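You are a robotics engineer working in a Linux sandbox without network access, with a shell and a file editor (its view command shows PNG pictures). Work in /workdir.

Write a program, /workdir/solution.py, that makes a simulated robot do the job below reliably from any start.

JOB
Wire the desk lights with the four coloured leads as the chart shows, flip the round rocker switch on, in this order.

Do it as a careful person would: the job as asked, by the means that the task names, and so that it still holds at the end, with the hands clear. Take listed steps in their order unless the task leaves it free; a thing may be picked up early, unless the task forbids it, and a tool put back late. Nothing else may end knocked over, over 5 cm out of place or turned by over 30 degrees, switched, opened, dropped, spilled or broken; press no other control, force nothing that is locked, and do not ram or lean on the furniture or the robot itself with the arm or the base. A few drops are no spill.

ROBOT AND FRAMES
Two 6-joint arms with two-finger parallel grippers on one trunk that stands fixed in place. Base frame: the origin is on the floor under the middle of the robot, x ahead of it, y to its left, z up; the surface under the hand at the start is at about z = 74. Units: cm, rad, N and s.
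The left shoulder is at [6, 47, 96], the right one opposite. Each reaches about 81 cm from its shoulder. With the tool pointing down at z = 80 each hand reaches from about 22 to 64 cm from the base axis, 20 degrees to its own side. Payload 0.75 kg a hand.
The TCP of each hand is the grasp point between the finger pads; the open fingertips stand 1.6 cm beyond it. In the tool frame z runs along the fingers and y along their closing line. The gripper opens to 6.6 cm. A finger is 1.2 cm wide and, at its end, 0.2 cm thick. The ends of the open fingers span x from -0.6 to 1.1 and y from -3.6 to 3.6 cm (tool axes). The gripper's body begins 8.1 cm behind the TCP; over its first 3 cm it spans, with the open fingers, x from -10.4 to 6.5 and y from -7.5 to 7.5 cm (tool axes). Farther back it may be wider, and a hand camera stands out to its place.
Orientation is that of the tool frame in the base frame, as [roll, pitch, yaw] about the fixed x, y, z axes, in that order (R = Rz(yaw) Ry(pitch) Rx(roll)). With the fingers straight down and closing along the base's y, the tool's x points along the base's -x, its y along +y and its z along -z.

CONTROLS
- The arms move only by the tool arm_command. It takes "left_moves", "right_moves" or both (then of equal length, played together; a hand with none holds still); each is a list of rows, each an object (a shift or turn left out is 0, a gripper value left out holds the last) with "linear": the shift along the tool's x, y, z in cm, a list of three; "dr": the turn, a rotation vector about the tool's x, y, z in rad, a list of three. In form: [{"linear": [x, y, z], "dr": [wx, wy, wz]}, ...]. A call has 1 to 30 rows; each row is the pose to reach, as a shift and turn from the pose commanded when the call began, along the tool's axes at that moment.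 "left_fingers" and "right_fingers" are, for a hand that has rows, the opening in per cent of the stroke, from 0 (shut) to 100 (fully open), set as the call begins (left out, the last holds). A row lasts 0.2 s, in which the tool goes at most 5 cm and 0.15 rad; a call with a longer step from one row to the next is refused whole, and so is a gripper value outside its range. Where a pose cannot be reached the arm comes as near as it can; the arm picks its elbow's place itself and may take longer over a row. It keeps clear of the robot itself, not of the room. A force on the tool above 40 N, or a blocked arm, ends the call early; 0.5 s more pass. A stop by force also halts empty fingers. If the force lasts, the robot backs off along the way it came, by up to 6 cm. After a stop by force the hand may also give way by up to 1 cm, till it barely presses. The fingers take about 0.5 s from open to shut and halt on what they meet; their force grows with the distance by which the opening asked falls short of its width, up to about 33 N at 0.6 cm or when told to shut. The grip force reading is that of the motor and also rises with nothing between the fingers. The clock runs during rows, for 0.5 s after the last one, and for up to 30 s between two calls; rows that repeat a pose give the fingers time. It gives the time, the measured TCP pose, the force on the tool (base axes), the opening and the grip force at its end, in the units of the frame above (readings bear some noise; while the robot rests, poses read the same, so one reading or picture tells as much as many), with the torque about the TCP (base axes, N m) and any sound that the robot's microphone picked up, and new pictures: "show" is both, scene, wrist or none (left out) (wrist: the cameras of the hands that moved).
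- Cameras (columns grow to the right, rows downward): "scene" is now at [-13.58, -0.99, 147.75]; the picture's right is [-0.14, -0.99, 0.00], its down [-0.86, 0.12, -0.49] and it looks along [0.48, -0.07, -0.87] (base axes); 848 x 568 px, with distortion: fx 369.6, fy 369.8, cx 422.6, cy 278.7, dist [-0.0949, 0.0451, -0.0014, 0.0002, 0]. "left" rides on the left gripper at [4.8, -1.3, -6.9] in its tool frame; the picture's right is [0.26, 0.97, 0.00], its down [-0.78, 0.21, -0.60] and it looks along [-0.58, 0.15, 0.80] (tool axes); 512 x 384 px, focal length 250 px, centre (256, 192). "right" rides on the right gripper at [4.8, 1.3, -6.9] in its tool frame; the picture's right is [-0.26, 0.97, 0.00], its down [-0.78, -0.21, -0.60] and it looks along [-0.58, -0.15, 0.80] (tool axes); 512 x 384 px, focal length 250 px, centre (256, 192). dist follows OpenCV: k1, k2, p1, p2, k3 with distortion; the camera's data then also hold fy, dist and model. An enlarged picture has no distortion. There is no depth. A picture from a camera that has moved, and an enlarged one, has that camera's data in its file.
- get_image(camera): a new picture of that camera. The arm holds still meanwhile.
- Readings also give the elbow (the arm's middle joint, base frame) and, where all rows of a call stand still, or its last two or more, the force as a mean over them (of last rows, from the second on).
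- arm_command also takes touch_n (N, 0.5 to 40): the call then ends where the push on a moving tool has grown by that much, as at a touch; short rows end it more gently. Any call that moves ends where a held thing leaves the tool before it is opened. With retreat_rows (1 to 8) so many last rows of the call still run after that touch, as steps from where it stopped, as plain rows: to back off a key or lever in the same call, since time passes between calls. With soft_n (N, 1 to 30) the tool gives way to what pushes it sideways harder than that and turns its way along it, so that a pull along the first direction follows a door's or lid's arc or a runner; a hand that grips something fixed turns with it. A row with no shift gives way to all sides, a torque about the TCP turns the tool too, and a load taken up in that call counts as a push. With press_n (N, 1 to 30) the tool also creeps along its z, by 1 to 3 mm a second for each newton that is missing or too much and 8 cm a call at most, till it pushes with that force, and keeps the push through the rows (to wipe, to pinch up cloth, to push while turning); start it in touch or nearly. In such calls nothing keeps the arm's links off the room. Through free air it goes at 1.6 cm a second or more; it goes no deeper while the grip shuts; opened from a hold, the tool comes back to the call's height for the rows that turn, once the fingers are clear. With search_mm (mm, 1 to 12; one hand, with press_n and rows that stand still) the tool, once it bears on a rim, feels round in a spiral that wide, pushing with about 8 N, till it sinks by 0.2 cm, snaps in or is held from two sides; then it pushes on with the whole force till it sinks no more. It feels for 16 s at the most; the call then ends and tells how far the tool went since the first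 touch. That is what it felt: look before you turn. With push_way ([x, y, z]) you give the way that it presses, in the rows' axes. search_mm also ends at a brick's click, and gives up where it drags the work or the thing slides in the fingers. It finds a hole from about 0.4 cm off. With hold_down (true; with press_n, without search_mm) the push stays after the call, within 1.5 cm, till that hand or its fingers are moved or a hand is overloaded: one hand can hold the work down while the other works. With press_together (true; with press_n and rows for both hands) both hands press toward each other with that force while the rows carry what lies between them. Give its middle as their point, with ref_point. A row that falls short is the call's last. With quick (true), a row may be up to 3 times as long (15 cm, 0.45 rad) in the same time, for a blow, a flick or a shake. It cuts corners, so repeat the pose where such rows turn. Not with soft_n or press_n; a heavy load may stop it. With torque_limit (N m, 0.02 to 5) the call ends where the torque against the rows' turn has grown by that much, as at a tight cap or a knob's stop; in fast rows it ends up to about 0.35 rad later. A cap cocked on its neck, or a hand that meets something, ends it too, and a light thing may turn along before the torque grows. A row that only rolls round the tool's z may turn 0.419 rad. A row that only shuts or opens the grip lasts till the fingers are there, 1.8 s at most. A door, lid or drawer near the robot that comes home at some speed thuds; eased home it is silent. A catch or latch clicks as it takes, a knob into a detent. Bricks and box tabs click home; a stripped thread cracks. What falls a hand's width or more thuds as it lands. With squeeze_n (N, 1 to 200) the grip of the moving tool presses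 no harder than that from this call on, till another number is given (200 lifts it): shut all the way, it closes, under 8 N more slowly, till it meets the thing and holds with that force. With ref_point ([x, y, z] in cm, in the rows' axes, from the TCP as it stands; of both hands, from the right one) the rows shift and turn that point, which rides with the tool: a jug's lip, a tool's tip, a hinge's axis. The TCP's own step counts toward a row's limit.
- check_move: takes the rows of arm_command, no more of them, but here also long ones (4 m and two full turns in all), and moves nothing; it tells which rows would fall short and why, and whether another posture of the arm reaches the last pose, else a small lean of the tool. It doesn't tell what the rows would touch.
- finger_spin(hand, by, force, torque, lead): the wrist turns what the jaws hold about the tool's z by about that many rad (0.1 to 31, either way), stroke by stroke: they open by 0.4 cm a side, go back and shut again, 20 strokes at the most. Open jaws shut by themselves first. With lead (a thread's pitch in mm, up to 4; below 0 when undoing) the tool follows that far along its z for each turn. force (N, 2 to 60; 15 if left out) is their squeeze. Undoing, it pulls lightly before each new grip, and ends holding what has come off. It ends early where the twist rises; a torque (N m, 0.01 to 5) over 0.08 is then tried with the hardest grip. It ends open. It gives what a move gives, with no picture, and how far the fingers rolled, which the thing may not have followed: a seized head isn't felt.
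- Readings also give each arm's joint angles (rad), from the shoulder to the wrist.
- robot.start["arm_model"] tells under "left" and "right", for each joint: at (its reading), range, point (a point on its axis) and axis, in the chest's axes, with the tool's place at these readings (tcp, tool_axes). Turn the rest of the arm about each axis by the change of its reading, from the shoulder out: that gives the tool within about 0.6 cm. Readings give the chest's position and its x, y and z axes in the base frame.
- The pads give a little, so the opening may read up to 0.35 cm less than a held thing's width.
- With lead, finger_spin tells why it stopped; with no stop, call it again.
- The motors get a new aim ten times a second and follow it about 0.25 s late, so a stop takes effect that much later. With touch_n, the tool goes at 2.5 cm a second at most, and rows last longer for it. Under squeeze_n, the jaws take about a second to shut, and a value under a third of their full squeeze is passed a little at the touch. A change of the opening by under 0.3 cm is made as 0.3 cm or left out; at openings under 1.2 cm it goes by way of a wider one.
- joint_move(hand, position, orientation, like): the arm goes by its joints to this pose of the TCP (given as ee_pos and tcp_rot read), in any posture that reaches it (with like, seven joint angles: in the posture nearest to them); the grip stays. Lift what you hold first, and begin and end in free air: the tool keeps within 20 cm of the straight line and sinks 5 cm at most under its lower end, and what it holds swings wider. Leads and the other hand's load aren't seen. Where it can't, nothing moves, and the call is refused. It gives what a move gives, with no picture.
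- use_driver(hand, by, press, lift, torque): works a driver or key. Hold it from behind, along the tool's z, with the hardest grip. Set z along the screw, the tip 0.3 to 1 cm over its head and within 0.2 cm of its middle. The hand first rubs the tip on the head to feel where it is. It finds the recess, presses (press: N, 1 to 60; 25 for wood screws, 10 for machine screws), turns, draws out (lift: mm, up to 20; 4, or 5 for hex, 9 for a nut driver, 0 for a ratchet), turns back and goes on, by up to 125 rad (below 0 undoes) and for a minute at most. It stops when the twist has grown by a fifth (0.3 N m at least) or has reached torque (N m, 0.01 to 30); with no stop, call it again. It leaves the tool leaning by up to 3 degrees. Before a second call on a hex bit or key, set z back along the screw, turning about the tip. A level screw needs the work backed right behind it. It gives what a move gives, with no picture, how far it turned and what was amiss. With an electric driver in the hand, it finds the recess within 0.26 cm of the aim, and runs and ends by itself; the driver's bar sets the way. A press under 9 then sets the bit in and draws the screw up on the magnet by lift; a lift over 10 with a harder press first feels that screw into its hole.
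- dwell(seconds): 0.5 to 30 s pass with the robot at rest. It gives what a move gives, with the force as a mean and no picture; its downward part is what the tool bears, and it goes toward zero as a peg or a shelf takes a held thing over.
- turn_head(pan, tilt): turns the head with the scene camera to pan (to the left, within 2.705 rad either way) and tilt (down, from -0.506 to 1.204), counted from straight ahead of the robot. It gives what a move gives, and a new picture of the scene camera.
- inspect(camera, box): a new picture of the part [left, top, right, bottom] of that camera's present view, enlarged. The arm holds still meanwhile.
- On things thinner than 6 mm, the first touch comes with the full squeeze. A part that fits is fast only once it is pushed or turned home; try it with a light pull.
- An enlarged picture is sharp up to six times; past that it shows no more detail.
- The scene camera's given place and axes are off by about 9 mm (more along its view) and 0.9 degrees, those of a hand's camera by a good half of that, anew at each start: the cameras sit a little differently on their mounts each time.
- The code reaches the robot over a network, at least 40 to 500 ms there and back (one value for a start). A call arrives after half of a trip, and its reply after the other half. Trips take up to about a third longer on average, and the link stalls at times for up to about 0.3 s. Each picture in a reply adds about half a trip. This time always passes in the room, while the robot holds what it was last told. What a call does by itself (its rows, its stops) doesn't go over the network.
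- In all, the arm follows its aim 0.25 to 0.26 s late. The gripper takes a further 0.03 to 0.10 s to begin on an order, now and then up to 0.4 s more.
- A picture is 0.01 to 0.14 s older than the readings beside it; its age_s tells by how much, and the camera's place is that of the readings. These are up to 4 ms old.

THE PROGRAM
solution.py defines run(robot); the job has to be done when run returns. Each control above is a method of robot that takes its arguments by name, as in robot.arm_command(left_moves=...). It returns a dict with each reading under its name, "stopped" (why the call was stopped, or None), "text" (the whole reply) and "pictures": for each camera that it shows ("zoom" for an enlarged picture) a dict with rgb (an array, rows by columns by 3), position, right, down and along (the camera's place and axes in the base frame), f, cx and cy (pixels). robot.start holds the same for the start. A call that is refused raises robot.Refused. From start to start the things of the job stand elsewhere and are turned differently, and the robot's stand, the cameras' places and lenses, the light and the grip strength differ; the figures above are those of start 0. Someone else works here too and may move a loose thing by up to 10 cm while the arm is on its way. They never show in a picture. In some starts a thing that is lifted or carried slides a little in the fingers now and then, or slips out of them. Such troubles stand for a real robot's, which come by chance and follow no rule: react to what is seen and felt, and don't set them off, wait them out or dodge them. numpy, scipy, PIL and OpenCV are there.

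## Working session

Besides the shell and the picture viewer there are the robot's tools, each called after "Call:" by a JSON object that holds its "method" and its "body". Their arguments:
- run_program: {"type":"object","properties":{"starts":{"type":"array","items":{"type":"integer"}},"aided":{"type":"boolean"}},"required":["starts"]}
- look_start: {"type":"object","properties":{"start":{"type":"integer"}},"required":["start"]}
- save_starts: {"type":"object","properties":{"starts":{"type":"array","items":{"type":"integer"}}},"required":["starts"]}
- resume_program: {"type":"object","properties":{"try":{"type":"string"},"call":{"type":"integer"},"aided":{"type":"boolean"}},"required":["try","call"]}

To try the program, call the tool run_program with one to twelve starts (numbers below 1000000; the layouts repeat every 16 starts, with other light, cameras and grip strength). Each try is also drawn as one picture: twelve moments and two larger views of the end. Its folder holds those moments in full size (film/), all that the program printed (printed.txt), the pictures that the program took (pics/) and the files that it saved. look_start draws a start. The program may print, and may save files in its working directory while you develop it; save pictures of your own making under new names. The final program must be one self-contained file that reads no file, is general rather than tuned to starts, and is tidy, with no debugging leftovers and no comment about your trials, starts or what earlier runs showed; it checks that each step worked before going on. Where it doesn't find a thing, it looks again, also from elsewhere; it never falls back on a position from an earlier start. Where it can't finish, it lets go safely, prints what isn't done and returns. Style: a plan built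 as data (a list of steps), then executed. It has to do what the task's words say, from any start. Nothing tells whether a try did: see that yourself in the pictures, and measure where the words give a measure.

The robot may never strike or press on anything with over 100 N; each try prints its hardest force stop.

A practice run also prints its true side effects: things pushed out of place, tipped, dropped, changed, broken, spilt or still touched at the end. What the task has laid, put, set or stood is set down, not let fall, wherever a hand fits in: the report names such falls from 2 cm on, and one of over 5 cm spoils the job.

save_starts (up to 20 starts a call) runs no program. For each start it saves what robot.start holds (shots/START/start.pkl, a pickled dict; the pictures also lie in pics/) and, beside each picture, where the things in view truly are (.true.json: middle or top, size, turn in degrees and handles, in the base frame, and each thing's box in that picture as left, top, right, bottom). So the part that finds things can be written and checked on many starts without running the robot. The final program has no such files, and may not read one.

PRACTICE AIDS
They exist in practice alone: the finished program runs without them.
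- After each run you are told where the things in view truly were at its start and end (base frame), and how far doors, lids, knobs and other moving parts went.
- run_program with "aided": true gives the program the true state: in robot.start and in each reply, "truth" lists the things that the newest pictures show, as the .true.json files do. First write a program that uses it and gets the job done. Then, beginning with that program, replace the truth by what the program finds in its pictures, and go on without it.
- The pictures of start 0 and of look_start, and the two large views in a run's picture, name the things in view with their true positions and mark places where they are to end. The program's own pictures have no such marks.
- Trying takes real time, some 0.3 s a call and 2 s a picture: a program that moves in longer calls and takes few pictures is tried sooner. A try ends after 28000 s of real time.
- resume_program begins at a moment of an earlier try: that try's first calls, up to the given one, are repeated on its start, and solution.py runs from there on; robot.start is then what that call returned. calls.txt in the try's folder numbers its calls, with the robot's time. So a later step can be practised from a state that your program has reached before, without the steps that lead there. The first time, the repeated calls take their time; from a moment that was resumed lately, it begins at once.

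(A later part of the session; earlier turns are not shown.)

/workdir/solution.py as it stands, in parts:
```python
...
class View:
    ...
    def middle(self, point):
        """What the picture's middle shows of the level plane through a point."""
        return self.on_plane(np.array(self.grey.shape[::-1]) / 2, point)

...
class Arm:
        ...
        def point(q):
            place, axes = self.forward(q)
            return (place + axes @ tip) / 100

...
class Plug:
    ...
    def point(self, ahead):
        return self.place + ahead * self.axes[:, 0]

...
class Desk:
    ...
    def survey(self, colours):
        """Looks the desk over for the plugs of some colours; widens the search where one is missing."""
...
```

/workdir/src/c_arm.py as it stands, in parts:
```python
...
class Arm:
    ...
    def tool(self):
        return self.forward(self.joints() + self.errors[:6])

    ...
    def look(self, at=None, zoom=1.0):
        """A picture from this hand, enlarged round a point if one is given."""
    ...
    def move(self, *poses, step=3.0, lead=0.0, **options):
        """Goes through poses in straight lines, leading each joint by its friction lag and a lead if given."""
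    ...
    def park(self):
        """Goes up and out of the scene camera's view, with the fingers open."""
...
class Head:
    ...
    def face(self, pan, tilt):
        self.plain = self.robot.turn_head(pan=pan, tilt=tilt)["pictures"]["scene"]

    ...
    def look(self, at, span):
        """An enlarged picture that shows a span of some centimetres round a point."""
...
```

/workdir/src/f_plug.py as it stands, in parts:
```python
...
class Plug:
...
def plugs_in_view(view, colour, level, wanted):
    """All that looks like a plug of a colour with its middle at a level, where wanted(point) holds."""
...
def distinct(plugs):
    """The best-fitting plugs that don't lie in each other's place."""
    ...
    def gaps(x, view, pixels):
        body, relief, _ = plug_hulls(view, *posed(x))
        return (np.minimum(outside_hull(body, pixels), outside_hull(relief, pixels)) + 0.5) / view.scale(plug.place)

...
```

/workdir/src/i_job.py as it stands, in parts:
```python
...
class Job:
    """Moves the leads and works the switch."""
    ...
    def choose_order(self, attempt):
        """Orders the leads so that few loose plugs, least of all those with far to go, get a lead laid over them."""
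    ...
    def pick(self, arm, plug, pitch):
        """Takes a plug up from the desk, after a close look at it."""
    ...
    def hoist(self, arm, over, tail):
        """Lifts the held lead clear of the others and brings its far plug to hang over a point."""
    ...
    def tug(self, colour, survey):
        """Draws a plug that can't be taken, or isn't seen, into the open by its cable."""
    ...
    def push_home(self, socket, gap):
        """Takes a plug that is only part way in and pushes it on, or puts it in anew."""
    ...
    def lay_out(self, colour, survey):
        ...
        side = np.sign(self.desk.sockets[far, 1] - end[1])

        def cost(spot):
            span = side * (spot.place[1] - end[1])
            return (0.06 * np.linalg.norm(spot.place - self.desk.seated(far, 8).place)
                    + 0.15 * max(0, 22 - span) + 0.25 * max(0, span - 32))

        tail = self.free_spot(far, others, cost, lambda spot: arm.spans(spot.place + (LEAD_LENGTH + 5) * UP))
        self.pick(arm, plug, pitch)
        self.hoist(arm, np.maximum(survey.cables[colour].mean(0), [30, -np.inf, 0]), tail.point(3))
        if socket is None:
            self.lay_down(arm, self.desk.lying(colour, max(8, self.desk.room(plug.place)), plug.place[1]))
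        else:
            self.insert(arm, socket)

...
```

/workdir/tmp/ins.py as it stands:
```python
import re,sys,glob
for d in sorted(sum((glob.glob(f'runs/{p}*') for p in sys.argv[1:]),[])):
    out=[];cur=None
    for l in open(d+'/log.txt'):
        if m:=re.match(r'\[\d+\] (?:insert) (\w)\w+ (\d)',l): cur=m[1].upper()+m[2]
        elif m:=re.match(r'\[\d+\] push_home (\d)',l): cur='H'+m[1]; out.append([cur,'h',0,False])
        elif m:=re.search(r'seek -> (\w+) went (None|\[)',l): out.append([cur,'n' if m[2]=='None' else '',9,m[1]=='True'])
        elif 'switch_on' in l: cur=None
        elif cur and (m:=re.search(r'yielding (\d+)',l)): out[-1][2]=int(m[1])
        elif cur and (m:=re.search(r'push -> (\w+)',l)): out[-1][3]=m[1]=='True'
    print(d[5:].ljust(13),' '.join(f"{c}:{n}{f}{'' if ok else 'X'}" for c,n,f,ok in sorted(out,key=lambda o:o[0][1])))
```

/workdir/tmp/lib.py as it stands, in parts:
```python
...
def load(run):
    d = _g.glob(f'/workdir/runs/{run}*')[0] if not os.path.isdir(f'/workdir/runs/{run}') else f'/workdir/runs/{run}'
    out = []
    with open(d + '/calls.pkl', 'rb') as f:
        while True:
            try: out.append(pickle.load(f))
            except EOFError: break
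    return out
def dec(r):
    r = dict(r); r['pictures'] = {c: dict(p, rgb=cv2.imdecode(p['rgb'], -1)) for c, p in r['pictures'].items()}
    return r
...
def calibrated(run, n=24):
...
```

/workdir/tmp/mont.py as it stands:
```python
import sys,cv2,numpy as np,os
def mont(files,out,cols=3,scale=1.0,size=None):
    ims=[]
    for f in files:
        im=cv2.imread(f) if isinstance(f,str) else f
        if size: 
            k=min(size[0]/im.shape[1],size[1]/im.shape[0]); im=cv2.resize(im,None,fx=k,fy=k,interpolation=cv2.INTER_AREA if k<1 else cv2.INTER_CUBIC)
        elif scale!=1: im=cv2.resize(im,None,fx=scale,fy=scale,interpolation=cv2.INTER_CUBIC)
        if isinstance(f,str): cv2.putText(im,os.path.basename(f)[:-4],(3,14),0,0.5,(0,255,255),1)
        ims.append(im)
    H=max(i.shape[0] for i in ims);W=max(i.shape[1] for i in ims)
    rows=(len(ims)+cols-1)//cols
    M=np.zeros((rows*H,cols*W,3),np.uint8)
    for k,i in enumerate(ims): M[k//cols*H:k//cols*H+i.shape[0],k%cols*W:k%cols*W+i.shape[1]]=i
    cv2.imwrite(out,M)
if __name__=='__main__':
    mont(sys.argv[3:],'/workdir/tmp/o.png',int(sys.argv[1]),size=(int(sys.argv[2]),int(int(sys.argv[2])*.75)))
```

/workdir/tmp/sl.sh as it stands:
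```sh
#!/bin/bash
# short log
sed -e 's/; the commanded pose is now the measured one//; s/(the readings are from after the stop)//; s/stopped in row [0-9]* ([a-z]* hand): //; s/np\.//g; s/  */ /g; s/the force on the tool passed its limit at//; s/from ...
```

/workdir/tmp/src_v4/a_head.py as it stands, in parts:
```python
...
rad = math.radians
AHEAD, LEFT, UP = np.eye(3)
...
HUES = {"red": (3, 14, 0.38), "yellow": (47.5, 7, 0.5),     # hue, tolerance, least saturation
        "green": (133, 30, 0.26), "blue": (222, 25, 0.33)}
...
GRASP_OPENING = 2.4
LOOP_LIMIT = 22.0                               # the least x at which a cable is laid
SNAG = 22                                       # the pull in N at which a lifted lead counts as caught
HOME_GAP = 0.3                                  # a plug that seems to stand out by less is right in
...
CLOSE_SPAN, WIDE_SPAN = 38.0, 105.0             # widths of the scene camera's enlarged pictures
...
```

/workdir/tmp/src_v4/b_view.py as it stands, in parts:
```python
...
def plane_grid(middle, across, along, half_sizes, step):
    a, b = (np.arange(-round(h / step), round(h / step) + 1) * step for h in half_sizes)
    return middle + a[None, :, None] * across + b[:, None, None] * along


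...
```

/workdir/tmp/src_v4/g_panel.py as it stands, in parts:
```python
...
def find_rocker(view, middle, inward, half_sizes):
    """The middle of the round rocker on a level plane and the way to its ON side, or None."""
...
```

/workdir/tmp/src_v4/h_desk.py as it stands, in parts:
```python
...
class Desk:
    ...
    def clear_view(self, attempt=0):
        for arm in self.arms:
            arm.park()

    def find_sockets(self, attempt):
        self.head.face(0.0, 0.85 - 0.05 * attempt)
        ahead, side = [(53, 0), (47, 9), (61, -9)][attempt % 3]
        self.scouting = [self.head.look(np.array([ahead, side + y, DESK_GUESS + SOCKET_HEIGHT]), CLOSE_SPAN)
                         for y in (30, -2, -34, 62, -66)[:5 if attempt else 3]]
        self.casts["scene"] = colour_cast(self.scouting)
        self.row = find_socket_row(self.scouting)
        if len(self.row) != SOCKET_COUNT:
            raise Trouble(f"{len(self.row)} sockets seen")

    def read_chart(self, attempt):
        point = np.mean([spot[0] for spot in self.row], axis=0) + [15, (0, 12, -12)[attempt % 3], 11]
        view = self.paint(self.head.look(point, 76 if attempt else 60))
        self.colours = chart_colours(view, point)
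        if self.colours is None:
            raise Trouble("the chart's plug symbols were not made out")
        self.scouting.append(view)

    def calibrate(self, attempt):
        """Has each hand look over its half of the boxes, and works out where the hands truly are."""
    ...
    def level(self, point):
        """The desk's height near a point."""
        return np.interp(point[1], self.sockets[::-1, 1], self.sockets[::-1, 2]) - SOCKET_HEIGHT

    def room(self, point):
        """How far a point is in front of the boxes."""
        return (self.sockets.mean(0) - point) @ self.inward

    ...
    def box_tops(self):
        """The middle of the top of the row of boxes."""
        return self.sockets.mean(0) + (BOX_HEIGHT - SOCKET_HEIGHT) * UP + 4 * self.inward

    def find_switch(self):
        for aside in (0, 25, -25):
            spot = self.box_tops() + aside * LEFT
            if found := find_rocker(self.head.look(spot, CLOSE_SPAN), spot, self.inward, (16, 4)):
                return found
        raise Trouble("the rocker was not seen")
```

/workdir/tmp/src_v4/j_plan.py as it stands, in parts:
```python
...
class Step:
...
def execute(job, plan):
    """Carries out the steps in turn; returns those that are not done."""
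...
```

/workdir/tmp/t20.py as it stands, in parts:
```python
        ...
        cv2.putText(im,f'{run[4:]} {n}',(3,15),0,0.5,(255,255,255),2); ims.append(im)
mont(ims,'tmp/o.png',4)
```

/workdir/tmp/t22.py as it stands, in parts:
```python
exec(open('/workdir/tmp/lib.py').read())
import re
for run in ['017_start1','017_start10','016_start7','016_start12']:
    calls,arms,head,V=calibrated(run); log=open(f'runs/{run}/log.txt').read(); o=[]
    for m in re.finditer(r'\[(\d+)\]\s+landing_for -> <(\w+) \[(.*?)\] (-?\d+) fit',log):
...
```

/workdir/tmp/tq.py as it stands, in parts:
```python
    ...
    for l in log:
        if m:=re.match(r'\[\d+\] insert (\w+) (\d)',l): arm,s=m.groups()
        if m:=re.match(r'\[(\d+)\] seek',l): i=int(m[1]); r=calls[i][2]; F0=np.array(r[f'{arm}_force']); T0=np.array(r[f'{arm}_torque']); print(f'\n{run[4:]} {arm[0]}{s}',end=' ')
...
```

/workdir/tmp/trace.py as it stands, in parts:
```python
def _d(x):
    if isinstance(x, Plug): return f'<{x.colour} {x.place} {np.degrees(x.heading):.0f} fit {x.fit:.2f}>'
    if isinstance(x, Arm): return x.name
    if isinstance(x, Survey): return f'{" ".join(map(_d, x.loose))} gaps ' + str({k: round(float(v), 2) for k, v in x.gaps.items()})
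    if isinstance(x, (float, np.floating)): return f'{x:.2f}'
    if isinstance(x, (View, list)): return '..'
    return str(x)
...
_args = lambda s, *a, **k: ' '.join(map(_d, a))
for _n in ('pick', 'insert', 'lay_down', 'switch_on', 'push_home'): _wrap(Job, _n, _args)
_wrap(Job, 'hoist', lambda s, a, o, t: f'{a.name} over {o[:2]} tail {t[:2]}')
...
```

Call:
{"method": "run_program", "body": {"starts": [34,38,41,43,45,47]}}

```text
start 34: the program ran to its end; ended at 784 s after 393 calls; force stops 3, the hardest at 45 N; side effects: none; picture: runs/022_start34/film.png
truly, at the start (base frame, cm): blue lead middle [31.7, -11.9, 74.3]; blue plug middle [44.3, -9.7, 74.7], turned -95.0 degrees; blue plug middle [43.8, -16.1, 74.7], turned -95.0 degrees; red lead middle [29.3, 8.0, 74.3]; red plug middle [42.1, 7.9, 74.7], turned -105.0 degrees; red plug middle [40.4, 1.7, 74.7], turned -105.0 degrees; green lead middle [28.6, -36.9, 74.3]; green plug middle [39.8, -30.7, 74.7], turned -76.0 degrees; green plug middle [41.3, -36.9, 74.7], turned -76.0 degrees; yellow lead middle [32.2, 34.3, 74.3]; yellow plug middle [44.4, 30.8, 74.7], turned -120.0 degrees; yellow plug middle [41.2, 25.3, 74.7], turned -120.0 degrees; round rocker switch middle [56.8, -3.5, 79.0], turned to -10.0 degrees (shut -10.0, open 10.0); wiring chart middle [70.1, 1.5, 87.3], turned -90.0 degrees
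truly, at the end (base frame, cm): blue lead middle [39.0, 26.3, 75.2]; blue plug middle [51.5, 18.8, 76.4], turned 90.0 degrees; blue plug middle [51.4, 32.0, 76.4], turned 90.0 degrees; red lead middle [40.8, -24.0, 75.4]; red plug middle [51.5, -37.0, 76.4], turned 90.0 degrees; red plug middle [51.4, -6.7, 76.3], turned -90.0 degrees; green lead middle [39.8, -4.8, 75.3]; green plug middle [51.5, 9.2, 76.4], turned -89.0 degrees; green plug middle [51.4, -20.4, 76.4], turned -92.0 degrees; yellow lead middle [38.9, 7.5, 74.9]; yellow plug middle [51.5, 14.0, 76.4], turned -89.0 degrees; yellow plug middle [51.4, -0.4, 76.4], turned -89.0 degrees; round rocker switch middle [56.8, -3.6, 79.0], turned to 10.0 degrees (shut -10.0, open 10.0); baluster middle [17.5, 78.7, 79.2], turned -90.0 degrees; hinge tub middle [64.5, 55.0, 77.4], turned -90.0 degrees
truly, parts that move: round rocker switch turns from -10 (shut) to 10 (open) degrees: -10 at the start, -10 to 10 on the way, 10 at the end
Trying to wire the yellow lead: stopped in row 5 (right hand): the force on the tool passed its limit at 40 N (the readings are from after the stop); 
The lights are wired and switched on.
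real 1368

start 38: the program ran to its end; ended at 793 s after 361 calls; force stops 0; side effects: none; picture: runs/022_start38/film.png
truly, at the start (base frame, cm): blue lead middle [29.0, -6.3, 74.4]; blue plug middle [42.0, -5.5, 74.7], turned -97.0 degrees; blue plug middle [40.5, -12.2, 74.7], turned -108.0 degrees; red lead middle [29.1, 19.8, 74.3]; red plug middle [41.6, 17.1, 74.7], turned -116.0 degrees; red plug middle [38.8, 11.4, 74.7], turned -116.0 degrees; green lead middle [28.7, -17.5, 74.3]; green plug middle [41.4, -18.2, 74.7], turned -108.0 degrees; green plug middle [39.5, -24.3, 74.7], turned -107.0 degrees; yellow lead middle [27.5, 36.9, 74.3]; yellow plug middle [39.8, 33.6, 74.7], turned -119.0 degrees; yellow plug middle [36.7, 28.0, 74.7], turned -119.0 degrees; round rocker switch middle [51.8, 1.5, 79.0], turned to -10.0 degrees (shut -10.0, open 10.0); wiring chart middle [64.8, 4.9, 87.3], turned -90.0 degrees; try square middle [67.6, 43.6, 74.7], turned -85.0 degrees
truly, at the end (base frame, cm): blue lead middle [34.4, 33.4, 76.5]; blue plug middle [46.4, 23.8, 76.4], turned -90.0 degrees; blue plug middle [46.4, 37.0, 76.4], turned 90.0 degrees; red lead middle [35.2, -17.2, 74.9]; red plug middle [46.5, -1.8, 76.4], turned -89.0 degrees; red plug middle [46.4, -32.0, 76.4], turned -91.0 degrees; green lead middle [35.1, -0.9, 75.0]; green plug middle [46.4, 14.2, 76.5], turned -90.0 degrees; green plug middle [46.4, -15.5, 76.3], turned -91.0 degrees; yellow lead middle [34.0, 12.6, 74.8]; yellow plug middle [46.5, 19.0, 76.4], turned -90.0 degrees; yellow plug middle [46.5, 4.7, 76.4], turned -91.0 degrees; round rocker switch middle [51.8, 1.4, 79.0], turned to 10.0 degrees (shut -10.0, open 10.0); hinge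 tub middle [59.5, 60.0, 77.4], turned -90.0 degrees; try square middle [67.6, 43.6, 74.7], turned -85.0 degrees
truly, parts that move: round rocker switch turns from -10 (shut) to 10 (open) degrees: -10 at the start, -10 to 10 on the way, 10 at the end
Trying to wire the blue lead: the fingers did not close on the blue plug alone
The lights are wired and switched on.
real 1319

start 41: the program ran to its end; ended at 680 s after 356 calls; force stops 0; side effects: none; picture: runs/022_start41/film.png
truly, at the start (base frame, cm): blue lead middle [33.5, -8.5, 74.3]; blue plug middle [46.3, -7.8, 74.7], turned -101.0 degrees; blue plug middle [45.0, -14.1, 74.7], turned -101.0 degrees; red lead middle [36.3, 7.3, 74.3]; red plug middle [49.0, 9.0, 74.7], turned -97.0 degrees; red plug middle [48.2, 2.7, 74.7], turned -97.0 degrees; green lead middle [36.1, -24.8, 74.3]; green plug middle [48.8, -23.3, 74.7], turned -98.0 degrees; green plug middle [47.9, -29.7, 74.7], turned -98.0 degrees; yellow lead middle [30.3, 32.1, 74.3]; yellow plug middle [43.0, 34.0, 74.7], turned -96.0 degrees; yellow plug middle [42.3, 27.6, 74.7], turned -96.0 degrees; round rocker switch middle [56.8, 1.6, 79.0], turned to -10.0 degrees (shut -10.0, open 10.0); wiring chart middle [70.1, 6.5, 87.3], turned -90.0 degrees
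truly, at the end (base frame, cm): blue lead middle [38.9, 30.4, 74.8]; blue plug middle [51.5, 37.0, 76.4], turned -90.0 degrees; blue plug middle [51.5, 23.8, 76.4], turned -90.0 degrees; red lead middle [43.7, -16.2, 75.1]; red plug middle [51.5, -1.7, 76.4], turned -89.0 degrees; red plug middle [51.5, -32.0, 76.5], turned -90.0 degrees; green lead middle [40.2, -0.4, 74.8]; green plug middle [51.4, 14.2, 76.4], turned -89.0 degrees; green plug middle [51.5, -15.4, 76.4], turned -91.0 degrees; yellow lead middle [39.2, 9.8, 76.3]; yellow plug middle [51.5, 4.7, 76.3], turned 91.0 degrees; yellow plug middle [51.4, 19.0, 76.3], turned -90.0 degrees; round rocker switch middle [56.8, 1.4, 79.0], turned to 10.0 degrees (shut -10.0, open 10.0); hinge tub middle [64.5, 60.0, 77.4], turned -90.0 degrees
truly, parts that move: round rocker switch turns from -10 (shut) to 10 (open) degrees: -10 at the start, -10 to 10 on the way, 10 at the end
The lights are wired and switched on.
real 1155

start 43: the program ran to its end; ended at 608 s after 323 calls; force stops 0; side effects: none; picture: runs/022_start43/film.png
truly, at the start (base frame, cm): blue lead middle [28.4, -1.2, 74.4]; blue plug middle [41.3, -2.2, 74.7], turned -109.0 degrees; blue plug middle [39.1, -8.2, 74.7], turned -110.0 degrees; red lead middle [29.2, 12.4, 74.3]; red plug middle [41.9, 14.2, 74.7], turned -96.0 degrees; red plug middle [41.2, 7.8, 74.7], turned -96.0 degrees; green lead middle [32.4, -25.4, 74.3]; green plug middle [44.3, -20.9, 74.7], turned -84.0 degrees; green plug middle [45.0, -27.3, 74.7], turned -84.0 degrees; yellow lead middle [31.7, 42.8, 74.3]; yellow plug middle [43.7, 38.3, 74.7], turned -125.0 degrees; yellow plug middle [40.1, 33.1, 74.7], turned -125.0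 degrees; round rocker switch middle [56.8, 1.5, 79.0], turned to -10.0 degrees (shut -10.0, open 10.0)
truly, at the end (base frame, cm): blue lead middle [39.0, 30.9, 74.9]; blue plug middle [51.5, 37.0, 76.4], turned -89.0 degrees; blue plug middle [51.5, 23.8, 76.4], turned -90.0 degrees; red lead middle [42.2, -18.8, 76.2]; red plug middle [51.5, -1.8, 76.4], turned -88.0 degrees; red plug middle [51.4, -31.9, 76.5], turned 88.0 degrees; green lead middle [40.6, 1.6, 75.5]; green plug middle [51.4, -15.5, 76.3], turned -91.0 degrees; green plug middle [51.4, 14.2, 76.3], turned 90.0 degrees; yellow lead middle [39.3, 9.5, 76.4]; yellow plug middle [51.5, 4.7, 76.4], turned 90.0 degrees; yellow plug middle [51.5, 19.0, 76.4], turned -90.0 degrees; round rocker switch middle [56.8, 1.4, 79.0], turned to 10.0 degrees (shut -10.0, open 10.0); hinge tub middle [64.5, 60.0, 77.4], turned -90.0 degrees
truly, parts that move: round rocker switch turns from -10 (shut) to 10 (open) degrees: -10 at the start, -10 to 10 on the way, 10 at the end
The lights are wired and switched on.
real 1053

start 45: the program ran to its end; ended at 596 s after 321 calls; force stops 0; side effects: none; picture: runs/022_start45/film.png
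truly, at the start (base frame, cm): blue lead middle [29.7, 2.2, 74.4]; blue plug middle [41.8, -2.0, 74.8], turned -123.0 degrees; blue plug middle [38.4, -7.3, 74.7], turned -123.0 degrees; red lead middle [31.8, 5.6, 74.3]; red plug middle [44.1, 8.8, 74.7], turned -90.0 degrees; red plug middle [44.3, 2.4, 74.7], turned -90.0 degrees; green lead middle [31.7, -24.9, 74.3]; green plug middle [41.8, -17.0, 74.7], turned -66.0 degrees; green plug middle [44.3, -22.9, 74.7], turned -66.0 degrees; yellow lead middle [33.1, 18.4, 74.3]; yellow plug middle [43.0, 26.6, 74.7], turned -65.0 degrees; yellow plug middle [45.7, 20.8, 74.7], turned -65.0 degrees; round rocker switch middle [56.8, 1.6, 79.0], turned to -10.0 degrees (shut -10.0, open 10.0); wiring chart middle [70.4, 2.1, 87.3], turned -91.0 degrees
truly, at the end (base frame, cm): blue lead middle [39.0, 29.3, 74.8]; blue plug middle [51.4, 37.0, 76.4], turned -89.0 degrees; blue plug middle [51.5, 23.8, 76.4], turned -90.0 degrees; red lead middle [40.6, -18.9, 75.4]; red plug middle [51.4, -32.0, 76.4], turned 89.0 degrees; red plug middle [51.4, -1.7, 76.4], turned -89.0 degrees; green lead middle [40.8, 1.6, 75.6]; green plug middle [51.4, -15.5, 76.4], turned -90.0 degrees; green plug middle [51.4, 14.2, 76.4], turned 91.0 degrees; yellow lead middle [39.0, 12.5, 75.0]; yellow plug middle [51.5, 19.0, 76.4], turned -89.0 degrees; yellow plug middle [51.4, 4.7, 76.5], turned -90.0 degrees; round rocker switch middle [56.8, 1.4, 79.0], turned to 10.0 degrees (shut -10.0, open 10.0); hinge tub middle [64.5, 60.0, 77.4], turned -90.0 degrees
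truly, parts that move: round rocker switch turns from -10 (shut) to 10 (open) degrees: -10 at the start, -10 to 10 on the way, 10 at the end
The lights are wired and switched on.
real 1065

start 47: the program ran to its end; ended at 684 s after 361 calls; force stops 0; side effects: none; picture: runs/022_start47/film.png
truly, at the start (base frame, cm): blue lead middle [35.2, 6.5, 74.3]; blue plug middle [47.9, 5.3, 74.7], turned -109.0 degrees; blue plug middle [45.8, -0.7, 74.7], turned -109.0 degrees; red lead middle [35.3, 16.3, 74.5]; red plug middle [48.1, 18.1, 74.8], turned -97.0 degrees; red plug middle [47.0, 11.8, 74.7], turned -97.0 degrees; green lead middle [25.6, -29.0, 74.2]; green plug middle [38.1, -26.6, 74.7], turned -94.0 degrees; green plug middle [37.7, -33.0, 74.7], turned -94.0 degrees; yellow lead middle [34.9, 23.0, 74.4]; yellow plug middle [44.8, 31.4, 74.7], turned -67.0 degrees; yellow plug middle [47.3, 25.5, 74.7], turned -67.0 degrees; round rocker switch middle [56.8, 1.6, 79.0], turned to -10.0 degrees (shut -10.0, open 10.0); wiring chart middle [69.7, 5.5, 87.3], turned -90.0 degrees
truly, at the end (base frame, cm): blue lead middle [42.2, 25.8, 75.5]; blue plug middle [51.4, 23.8, 76.4], turned -42.0 degrees; blue plug middle [51.5, 37.0, 76.4], turned -89.0 degrees; red lead middle [41.9, -17.4, 77.3]; red plug middle [51.5, -32.0, 76.5], turned -90.0 degrees; red plug middle [51.5, -1.7, 76.5], turned -89.0 degrees; green lead middle [40.7, 1.6, 75.6]; green plug middle [51.4, -15.5, 76.4], turned -90.0 degrees; green plug middle [51.4, 14.2, 76.3], turned 90.0 degrees; yellow lead middle [39.0, 12.7, 75.3]; yellow plug middle [51.4, 19.0, 76.4], turned -90.0 degrees; yellow plug middle [51.5, 4.7, 76.4], turned -90.0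 degrees; round rocker switch middle [56.8, 1.4, 79.0], turned to 10.0 degrees (shut -10.0, open 10.0); hinge tub middle [64.5, 60.0, 77.4], turned -90.0 degrees
truly, parts that move: round rocker switch turns from -10 (shut) to 10 (open) degrees: -10 at the start, -10 to 10 on the way, 10 at the end
The lights are wired and switched on.
real 1249
```

View /workdir/runs/022_start47/film.png

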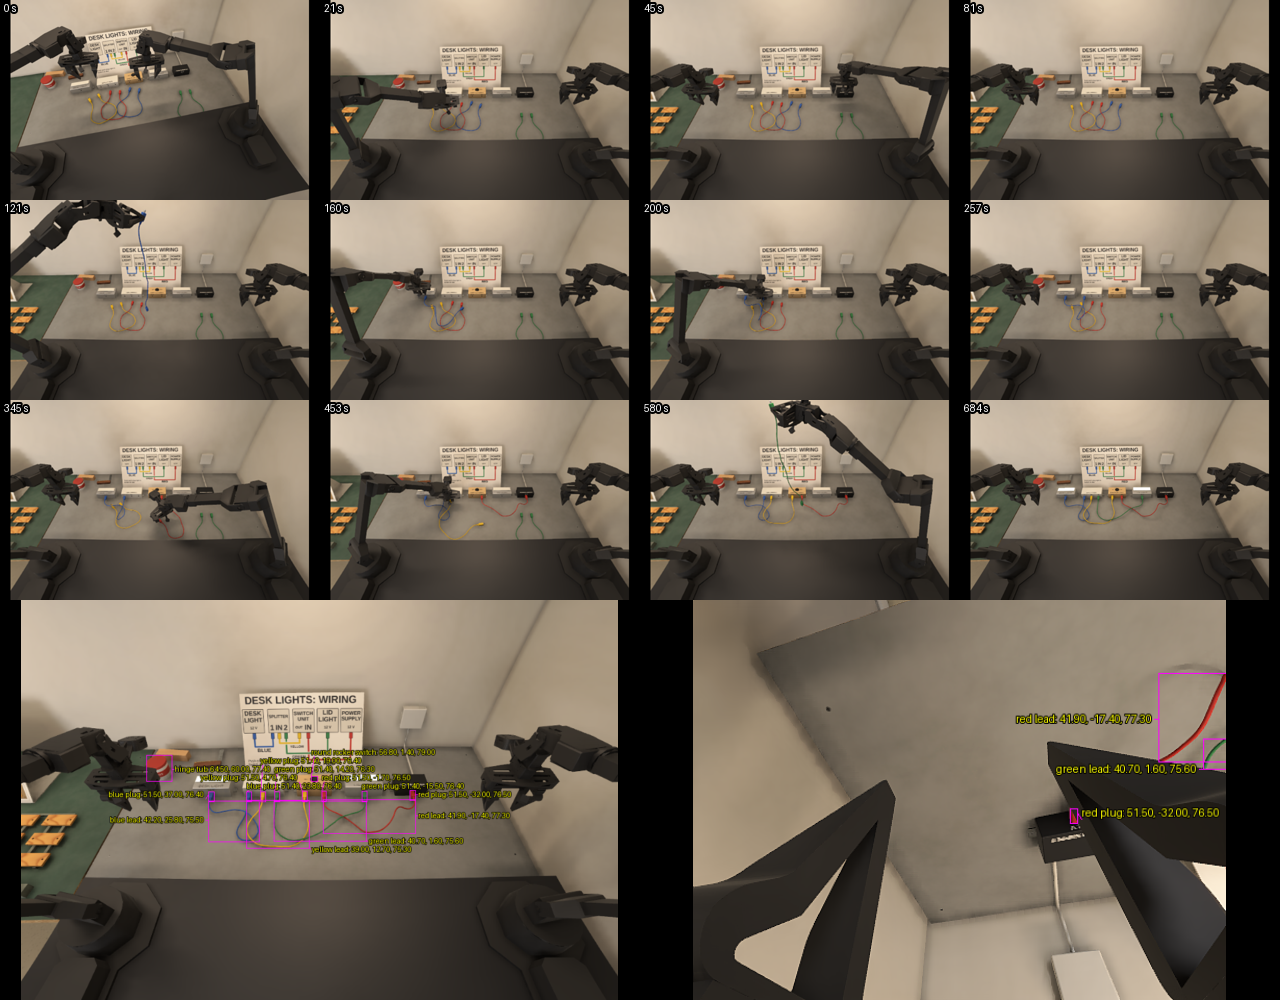

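```bash
cd /workdir && python3 tmp/ins.py 022; grep -c thud runs/022*/log.txt; tmp/sl.sh 022_start34 130 | grep -B4 -A2 'STOP' | cut -c1-130; tmp/sl.sh 022_start38 130 | grep -B4 -A5 'Trying'
```

```text
022_start34   L0:9 L1:n22 L2:12 L3:12 R4:28X R4:9 R5:9 R6:10 R7:9
022_start38   L0:12 L1:n12 L2:n16 L3:n12 L4:n16 L5:n16 R6:n14 R7:12
022_start41   L0:9 L1:10 L2:9 L3:9 L4:9 L5:12 R6:12 R7:9
022_start43   L0:9 L1:n18 L2:9 L3:10 L4:n18 L5:9 R6:9 R7:10
022_start45   L0:9 L1:12 L2:9 L3:9 L4:12 R5:9 R6:10 R7:9
022_start47   L0:14 L1:n28X L1:n12 L2:9 L3:9 L4:n20 L5:12 R6:10 R7:n18
runs/022_start34/log.txt:0
runs/022_start38/log.txt:0
runs/022_start41/log.txt:0
runs/022_start43/log.txt:0
runs/022_start45/log.txt:0
runs/022_start47/log.txt:0
[318] grip -> 0 width 1.28 miss [-0.05 -0.02 0.11]
[319] insert right 4
[322] measure_hold -> [ 0.07 -0. 0.8 ] pitch 10.1
[326] seek 4 miss [-0.03 0.1 -0.07] pose [-1. 10. 15.]
 [call 327] STOP  40 N 
[327] seek -> False went [0.4, -0.14, 0.17] pose [ 0. 7. 13.] t 683.0
[327] yielding 10 after [5.9, 5.5, 3.5] tip [51.51 -0.68 76.91] pose [ 0. 7. 13.]
--
[334] yielding 24 after [-19.5, -4.0, -14.6] tip [51.86 -0.7 76.67] pose [-3. 10. 15.]
[335] yielding 26 after [-23.7, -8.1, -15.8] tip [51.8 -0.62 76.64] pose [-3. 10. 15.]
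[336] yielding 28 after [-24.2, -9.2, -23.7] tip [51.8 -0.62 76.75] pose [-3. 10. 15.]
[338] push -> False [4.4, 7.4, -15.0] tip [51.83 -0.62 76.6 ]
 [call 339] STOP  40 N 
Trying to wire the yellow lead:  40 N 
[339] lay_down right <yellow [42.8 -0.89] 0 fit 0.00>
 [call 340] STOP  45 N 
Clearing the right hand:  45 N 
[340] lay_down right <yellow [42.8 -1.03] 0 fit 0.00>
[103] survey -> <blue [32.42 44.64] 50 fit 0.80> gaps {1: -0.07}
[103] pick left <blue [32.42 44.64] 50 fit 0.80> 0.17
[105] landing_for -> <blue [32.24 44.84] 52 fit 0.97> (0, float64(0.0), False_)
[110] grip -> 0 width 1.72 miss [-0.14 0.07 0.02]
Trying to wire the blue lead: the fingers did not close on the blue plug alone
[118] survey -> <blue [33.22 44.23] 60 fit 0.81> gaps {1: -0.03}
[118] pick left <blue [33.22 44.23] 60 fit 0.81> 0.17
[120] landing_for -> <blue [32.92 44.24] 57 fit 0.99> (0, float64(0.35), False_)
[125] grip -> 0 width 1.28 miss [ 0.11 -0.02 0.07]
[126] insert left 0
```

```bash
cd /workdir && tmp/sl.sh 022_start34 130 | sed -n '/^\[30[0-9]\] survey\|^\[31[01]\] survey/,/^\[37/p' | head -40; echo; tmp/sl.sh 022_start47 130 | grep -A24 'insert left 1' | head -30; cat > tmp/t23.py <<'E'
exec(open('/workdir/tmp/lib.py').read())
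ims=[]
c=load('022_start34')
for i,(n,kw,r) in enumerate(c):
    if 305<i<355 and n=='inspect' and (kw['camera']!='scene'):
        im=dec(r)['pictures']['zoom']['rgb'][...,::-1].copy(); cv2.putText(im,str(i),(3,15),0,0.5,(255,255,255),2); ims.append(im)
I=[i for i,(n,kw,r) in enumerate(c) if n=='inspect' and kw['camera']=='scene' and i>340][1]
ims.append(cv2.resize(dec(c[I][2])['pictures']['zoom']['rgb'][...,::-1],(512,384)))
c=load('022_start47')
I=[i for i,(n,kw,r) in enumerate(c) if n=='inspect' and kw['camera']=='scene']
ims.append(cv2.resize(dec(c[I[-6]][2])['pictures']['zoom']['rgb'][...,::-1],(512,384)))
mont(ims,'tmp/o.png',3)
E
python3 tmp/t23.py
```

```text
[311] survey -> <yellow [48.01 -9.26] -60 fit 0.76> gaps {2: 0.04}
[311] pick right <yellow [48.01 -9.26] -60 fit 0.76> 0.26
[313] landing_for -> <yellow [46.71 -9.88] -56 fit 0.99> (0, float64(0.35), False_)
[318] grip -> 0 width 1.28 miss [-0.05 -0.02 0.11]
[319] insert right 4
[322] measure_hold -> [ 0.07 -0. 0.8 ] pitch 10.1
[326] seek 4 miss [-0.03 0.1 -0.07] pose [-1. 10. 15.]
 [call 327] STOP  40 N 
[327] seek -> False went [0.4, -0.14, 0.17] pose [ 0. 7. 13.] t 683.0
[327] yielding 10 after [5.9, 5.5, 3.5] tip [51.51 -0.68 76.91] pose [ 0. 7. 13.]
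[328] yielding 12 after [-3.0, 7.2, -14.1] tip [51.43 -0.68 76.9 ] pose [-1. 11. 15.]
[329] yielding 14 after [-7.6, 3.4, -9.3] tip [51.46 -0.68 76.86] pose [-1. 11. 15.]
[330] yielding 16 after [-9.9, 3.3, -9.9] tip [51.62 -0.62 76.74] pose [-1. 11. 15.]
[331] yielding 18 after [-7.2, 9.2, -13.7] tip [51.82 -0.7 76.7 ] pose [-2. 11. 15.]
[332] yielding 20 after [-11.2, 5.2, -17.6] tip [51.84 -0.73 76.75] pose [-2. 11. 15.]
[333] yielding 22 after [-15.2, 0.4, -18.0] tip [51.85 -0.66 76.75] pose [-3. 10. 15.]
[334] yielding 24 after [-19.5, -4.0, -14.6] tip [51.86 -0.7 76.67] pose [-3. 10. 15.]
[335] yielding 26 after [-23.7, -8.1, -15.8] tip [51.8 -0.62 76.64] pose [-3. 10. 15.]
[336] yielding 28 after [-24.2, -9.2, -23.7] tip [51.8 -0.62 76.75] pose [-3. 10. 15.]
[338] push -> False [4.4, 7.4, -15.0] tip [51.83 -0.62 76.6 ]
 [call 339] STOP  40 N 
Trying to wire the yellow lead:  40 N 
[339] lay_down right <yellow [42.8 -0.89] 0 fit 0.00>
 [call 340] STOP  45 N 
Clearing the right hand:  45 N 
[340] lay_down right <yellow [42.8 -1.03] 0 fit 0.00>
[344] grip -> 4.8 width 4.8 miss [-0.34 -0.01 -0.26]
[351] survey -> <yellow [43.2 -1.11] -10 fit 0.86> gaps {2: 0.03}
[351] pick right <yellow [43.2 -1.11] -10 fit 0.86> 0.61
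[353] landing_for -> <yellow [43.18 -1.09] -10 fit 0.95> (0, float64(0.35), False_)
[358] grip -> 0 width 1.28 miss [-0.02 0.03 0.05]
[359] insert right 4
[362] measure_hold -> [-0.01 -0. 1.71] pitch 35.6
[366] seek 4 miss [ 0.17 -0.1 0.11] pose [-1. 36. 0.]
[367] seek -> True went [0.85, -0.11, 0.14] pose [ 1. 34. -4.] t 753.0
[375] survey -> gaps {2: 0.03, 4: -0.05}

[109] insert left 1
[112] measure_hold -> [-0.43 0. 1.38] pitch 22.6
[116] seek 4 miss [-0.02 0.07 -0.11] pose [ 0. 23. 0.]
[118] seek -> False went None pose [-0. 22. 1.] t 201.1
[118] yielding 10 after [-2.7, 1.6, 8.5] tip [51.64 24.27 76.14] pose [-1. 22. 1.]
[119] yielding 12 after [-10.8, 2.3, -2.6] tip [51.63 24.25 76.12] pose [-0. 23. 0.]
[120] yielding 14 after [-9.5, 0.1, -9.6] tip [51.63 24.22 76.45] pose [-1. 22. 1.]
[121] yielding 16 after [-12.1, 0.7, -7.1] tip [51.63 24.28 76.39] pose [-0. 23. 1.]
[122] yielding 18 after [-13.5, 0.8, -7.2] tip [51.72 24.29 76.45] pose [-0. 23. 0.]
[123] yielding 20 after [-20.3, 1.9, -2.2] tip [51.73 24.16 76.47] pose [-0. 23. 0.]
[124] yielding 22 after [-19.6, 0.2, -4.3] tip [51.72 24.25 76.42] pose [-1. 23. 0.]
[125] yielding 24 after [-21.7, 0.9, -3.4] tip [51.85 24.23 76.46] pose [-0. 23. 0.]
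[126] yielding 26 after [-23.6, 0.3, -1.6] tip [51.88 24.22 76.45] pose [-0. 23. 0.]
[127] yielding 28 after [-23.2, -0.3, -4.5] tip [51.97 24.24 76.5 ] pose [-0. 24. 0.]
[129] push -> False [-5.2, 3.1, 4.1] tip [52.01 24.21 76.55]
[132] measure_hold -> [-0.03 0. 1.02] pitch 36.4
[136] seek 6 miss [ 0.05 0.06 -0.06] pose [ 0. 36. 0.]
[138] seek -> False went None pose [ 0. 34. 1.] t 244.9
[138] yielding 10 after [-1.7, 0.7, 5.6] tip [51.64 24.22 76.25] pose [ 1. 34. 0.]
[139] yielding 12 after [-12.5, 3.3, 0.7] tip [51.68 24.2 76.23] pose [ 0. 36. 0.]
[141] push -> True [-7.6, 4.1, 5.9] tip [51.68 24.16 76.32]
[149] survey -> gaps {0: -0.13, 1: 0.03}
[152] survey -> <red [47.12 12.19] 0 fit 0.90> <red [48.39 18.51] -10 fit 0.88> gaps {}
[152] pick left <red [47.12 12.19] 0 fit 0.90> 0.61
[154] landing_for -> <red [47.14 12.16] -1 fit 0.96> (0, float64(0.0), False_)
```

View /workdir/tmp/o.png

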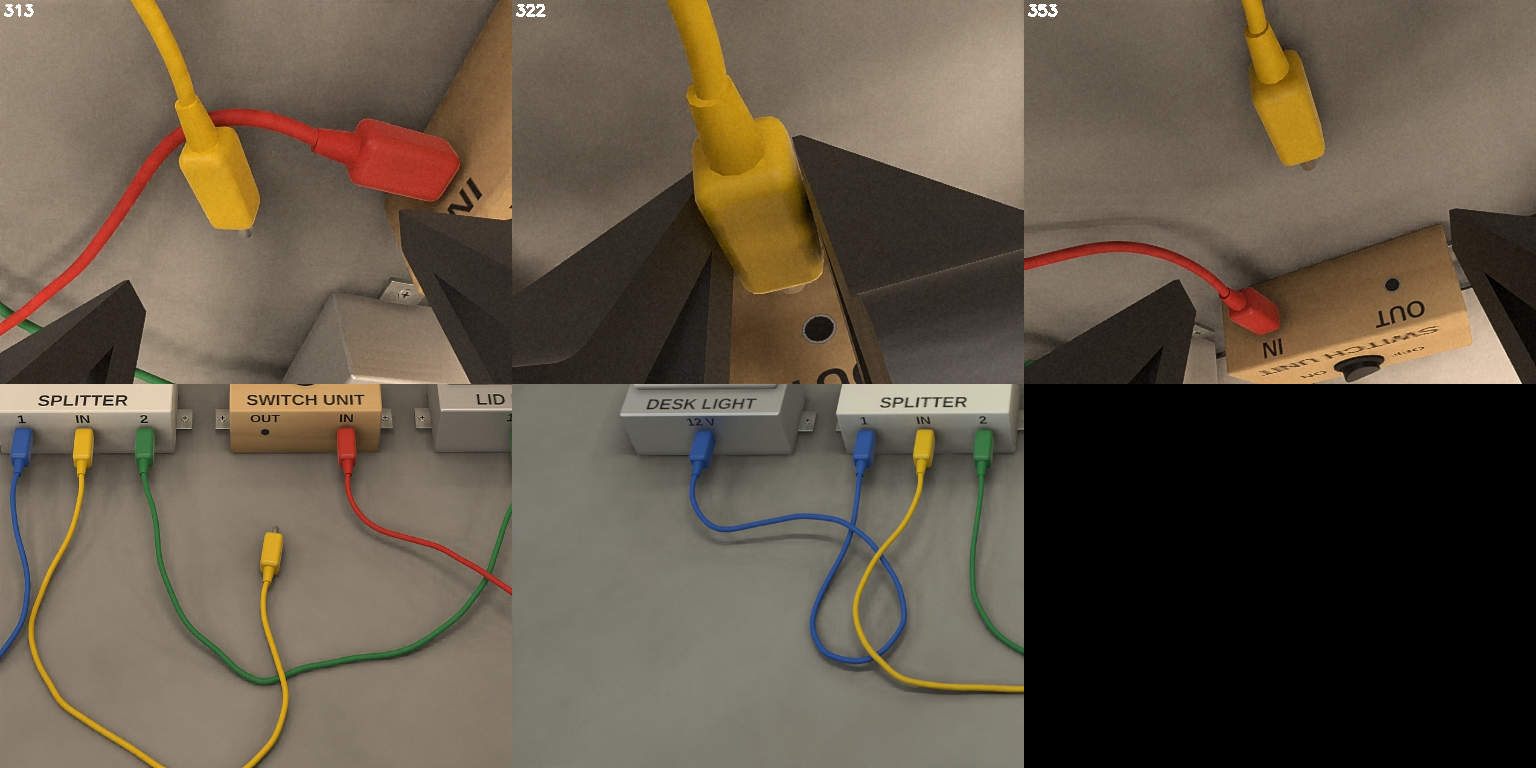

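```bash
cd /workdir && cat > tmp/t24.py <<'E'
exec(open('/workdir/tmp/lib.py').read())
import re
for run in sys.argv[1:]:
    calls,arms,head,V=calibrated(run); log=open(f'runs/{run}/log.txt').read()
    S=np.array(re.search(r'choose_order.*array\(\[(.*?)\]',log)[1].split(','),float).reshape(2,3); o=[]
    for l in log.split('\n'):
        if m:=re.match(r'\[\d+\] insert (\w+) (\d)',l): arm=arms[m[1]=='right']; s=m[2]
        elif m:=re.search(r'measure_hold -> \[(.*?)\]',l): h=np.array(m[1].split(),float)
        elif m:=re.match(r'\[(\d+)\]\s+(seek|push) -> (\w+)',l):
            if 'switch_on' in log[:log.index(l)]: break
            arm.reply=calls[int(m[1])][2]; p,a=arm.tool(); c=p+a@h
            o.append(f"{arm.name[0]}{s}{m[2][0]}{'+' if m[3]=='True' else ' '}{c[2]-np.interp(c[1],S[::-1,1],S[::-1,2]):+.2f}")
    print(run[4:],S[:,2],' '.join(o))
E
python3 tmp/t24.py $(ls runs | grep ^022)
```

```text
start34 [76.69 76.85] l0s++0.01 l1s -0.15 l1p++0.10 r6s +0.04 r6p++0.01 l3s -0.06 l3p++0.04 r5s++0.10 r7s++0.12 l2s -0.06 l2p++0.08 r4s +0.15 r4p -0.16 r4s++0.12
start38 [76.49 76.47] l1s +0.00 l1p++0.20 l0s -0.04 l0p+-0.03 l5s +0.28 l5p++0.11 r7s +0.21 r7p++0.24 l2s -0.17 l2p++0.04 l4s -0.33 l4p++0.02 r6s -0.10 r6p+-0.15 l3s -0.21 l3p++0.06
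start41 [76.3  76.35] l0s+-0.04 l1s +0.11 l1p+-0.04 r6s -0.05 r6p++0.24 l3s+-0.04 l5s -0.22 l5p++0.20 r7s++0.08 l2s+-0.07 l4s+-0.13
start43 [76.67 76.65] l0s++0.08 l1s -0.26 l1p++0.12 l5s+-0.06 r7s +0.13 r7p++0.05 l2s+-0.05 l4s -0.21 l4p++0.04 r6s+-0.13 l3s -0.06 l3p+-0.09
start45 [76.57 76.24] l1s +0.04 l1p++0.07 l0s+-0.06 r5s++0.03 r7s+-0.06 l2s++0.07 l4s -0.22 l4p++0.23 r6s +0.03 r6p++0.02 l3s+-0.05
start47 [76.36 76.61] l0s -0.04 l0p++0.14 l1s -0.26 l1p +0.14 l1s -0.16 l1p+-0.09 l5s -0.11 l5p++0.14 r7s +0.14 r7p++0.05 l2s++0.08 l4s -0.21 l4p++0.05 r6s -0.05 r6p+-0.03 l3s+-0.15
```

```bash
cd /workdir && python3 - <<'E'
def sub(p,a,b):
    s=open(p).read(); assert s.count(a)==1,(p,a); open(p,'w').write(s.replace(a,b))
sub('src/i_job.py','''        self.pick(arm, plug, pitch)
        self.hoist(arm, np.maximum(survey.cables[colour].mean(0), [30, -np.inf, 0]), tail.point(3))
''','''        middle = np.r_[survey.cables[colour], [plug.place]].mean(0)
        self.pick(arm, plug, pitch)
        self.hoist(arm, np.r_[max(middle[0], HOIST_LIMIT), middle[1]], tail.point(3))
''')
sub('src/a_head.py','''LOOP_LIMIT = 22.0                               # the least x at which a cable is laid
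''','''LOOP_LIMIT, HOIST_LIMIT = 22.0, 30.0            # the least x at which a cable is laid, and lifted
''')
E
./build.sh; python3 - <<'E'
import ast,re,collections
s=open('/workdir/solution.py').read(); t=ast.parse(s)
names=collections.Counter(re.findall(r'[A-Za-z_]\w*',re.sub(r'""".*?"""','',s,flags=re.S)))
defs=[n.name for n in ast.walk(t) if isinstance(n,(ast.FunctionDef,ast.ClassDef))]+[x.id for n in t.body if isinstance(n,ast.Assign) for x in ast.walk(n.targets[0]) if isinstance(x,ast.Name)]+[a.asname or a.name for n in t.body if isinstance(n,(ast.Import,ast.ImportFrom)) for a in n.names]
print('unused',[d for d in defs if names[d]<2])
for f in ast.walk(t):
    if isinstance(f,ast.FunctionDef):
        st={x.id for x in ast.walk(f) if isinstance(x,ast.Name) and isinstance(x.ctx,ast.Store)}|{a.arg for a in f.args.args}
        ld={x.id for x in ast.walk(f) if isinstance(x,ast.Name) and isinstance(x.ctx,ast.Load)}
        if (u:=st-ld-{'_','self'}): print(f.name,u)
at={x.attr for x in ast.walk(t) if isinstance(x,ast.Attribute) and isinstance(x.ctx,ast.Store)}-{x.attr for x in ast.walk(t) if isinstance(x,ast.Attribute) and isinstance(x.ctx,ast.Load)}
print('attrs',at)
print([(i+1,len(l)) for i,l in enumerate(s.split('\n')) if len(l)>120]); print([l for l in s.split('\n') if re.search(r'open\(|pickle|truth|debug|TODO|\btr(y|ial)\b.*#|start ?\d',l)])
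E
grep -n 'find_rocker\|half_sizes\|def look\|\.look(' solution.py | cut -c1-140
```

```text
1583 solution.py
unused []
clear_view {'attempt'}
choose_order {'attempt'}
wire {'attempt'}
attrs set()
[]
[]
163:def plane_grid(middle, across, along, half_sizes, step):
164:    a, b = (np.arange(-round(h / step), round(h / step) + 1) * step for h in half_sizes)
299:    def look(self, at=None, zoom=1.0):
494:    def look(self, at, span):
664:def socket_candidates(view, middle, normal, half_sizes, least=0.12):
667:    grid = plane_grid(middle, np.cross(UP, normal), UP, half_sizes, step)
929:def find_rocker(view, middle, inward, half_sizes):
932:    grid = plane_grid(middle, left, inward, half_sizes, step)
992:        self.scouting = [self.head.look(np.array([ahead, side + y, DESK_GUESS + SOCKET_HEIGHT]), CLOSE_SPAN)
1001:        view = self.paint(self.head.look(point, 76 if attempt else 60))
1015:                views.append(arm.look())
1050:            yield [self.head.look(np.array([face - back, y, level]), CLOSE_SPAN) for back, y in spots]
1055:                views.append(arm.look())
1104:            if found := find_rocker(self.head.look(spot, CLOSE_SPAN), spot, self.inward, (16, 4)):
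1210:        view = self.desk.paint(arm.look(plug.point(-0.7), 1.7))
1307:        view = self.desk.paint(arm.look(place + axes @ held.place, 2.4))
1471:        self.unlit = self.unlit or desk.head.look(desk.box_tops(), WIDE_SPAN)
1486:        if lamps_lit(self.unlit, desk.head.look(desk.box_tops(), WIDE_SPAN), desk.box_tops(), desk.inward) < 2:
```

```bash
cd /workdir && python3 - <<'E'
def sub(p,a,b):
    s=open(p).read(); assert s.count(a)==1,(p,a); open(p,'w').write(s.replace(a,b))
p='src/h_desk.py'
sub(p,'''    def find_switch(self):
        for aside in (0, 25, -25):
            spot = self.box_tops() + aside * LEFT
            if found := find_rocker(self.head.look(spot, CLOSE_SPAN), spot, self.inward, (16, 4)):
                return found
''','''    def top_views(self):
        """Yields views of spots on the boxes' tops: from the head first, then from the hands."""
        for aside in (0, 25, -25):
            spot = self.box_tops() + aside * LEFT
            yield self.head.look(spot, CLOSE_SPAN), spot
        for aside, arm in itertools.product((4, 22), self.arms):
            spot = self.box_tops() + aside * arm.side * LEFT
            arm.move(np.r_[spot - 11 * self.inward + 11 * UP, 0, rad(5), 0], step=4.0)
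            view = arm.look(spot, 1.2)
            arm.park()
            yield view, spot

    def find_switch(self):
        for view, spot in self.top_views():
            if found := find_rocker(view, spot, self.inward):
                return found
''')
sub(p,'''        self.head.face(0.0, 0.85 - 0.05 * attempt)
        ahead, side = [(53, 0), (47, 9), (61, -9)][attempt % 3]
''','''        pan, tilt, ahead, side = [(0.0, 0.85, 53, 0), (0.12, 0.9, 47, 9), (-0.12, 0.8, 61, -9)][attempt % 3]
        self.head.face(pan, tilt)
''')
p='src/g_panel.py'
sub(p,'def find_rocker(view, middle, inward, half_sizes):','def find_rocker(view, middle, inward):')
sub(p,'plane_grid(middle, left, inward, half_sizes, step)','plane_grid(middle, left, inward, (16, 4), step)')
E
cat > tmp/exp2.py <<'E'
def _test(robot):
    job = Job(robot); d = job.desk; d.clear_view()
    k = int(robot.start['left_ee_pos'][0] * 100) % 2 + 1
    for a in (3 - k, k):
        try: d.find_sockets(a); print('T sockets', a, len(d.row)); d.read_chart(a); print('T', d.colours)
        except Trouble as t: print('T', a, t)
    d.calibrate(1); job.choose_order(0)
    for view, spot in d.top_views(): print('T rocker', view.camera, find_rocker(view, spot, d.inward))
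    n = 0
    for views in d.views():
        n += 1
        print('T views', n, views[0].camera, [_d(p) for p in distinct([p for v in map(d.paint, views) for c in HUES for p in plugs_in_view(v, c, d.level(v.middle(d.sockets.mean(0))) + 0.7, lambda p: d.room(p) > 0.5) if p.fit > 0.4])])
    colour = job.order[0]
    job.tug(colour, d.survey([colour]))
    execute(job, [Step('wire', partial(job.wire, colour), 5)])
    s = d.survey([colour]); socket = list(s.gaps)[0]
    execute(job, [Step('push home', lambda a: job.push_home(socket, s.gaps[socket]), 1)])
    execute(job, [Step('wire', partial(job.wire, colour), 5)])
_run = _test
E
./build.sh tmp/dev.py tmp/trace.py tmp/exp2.py
```

```text
1691 solution.py
```

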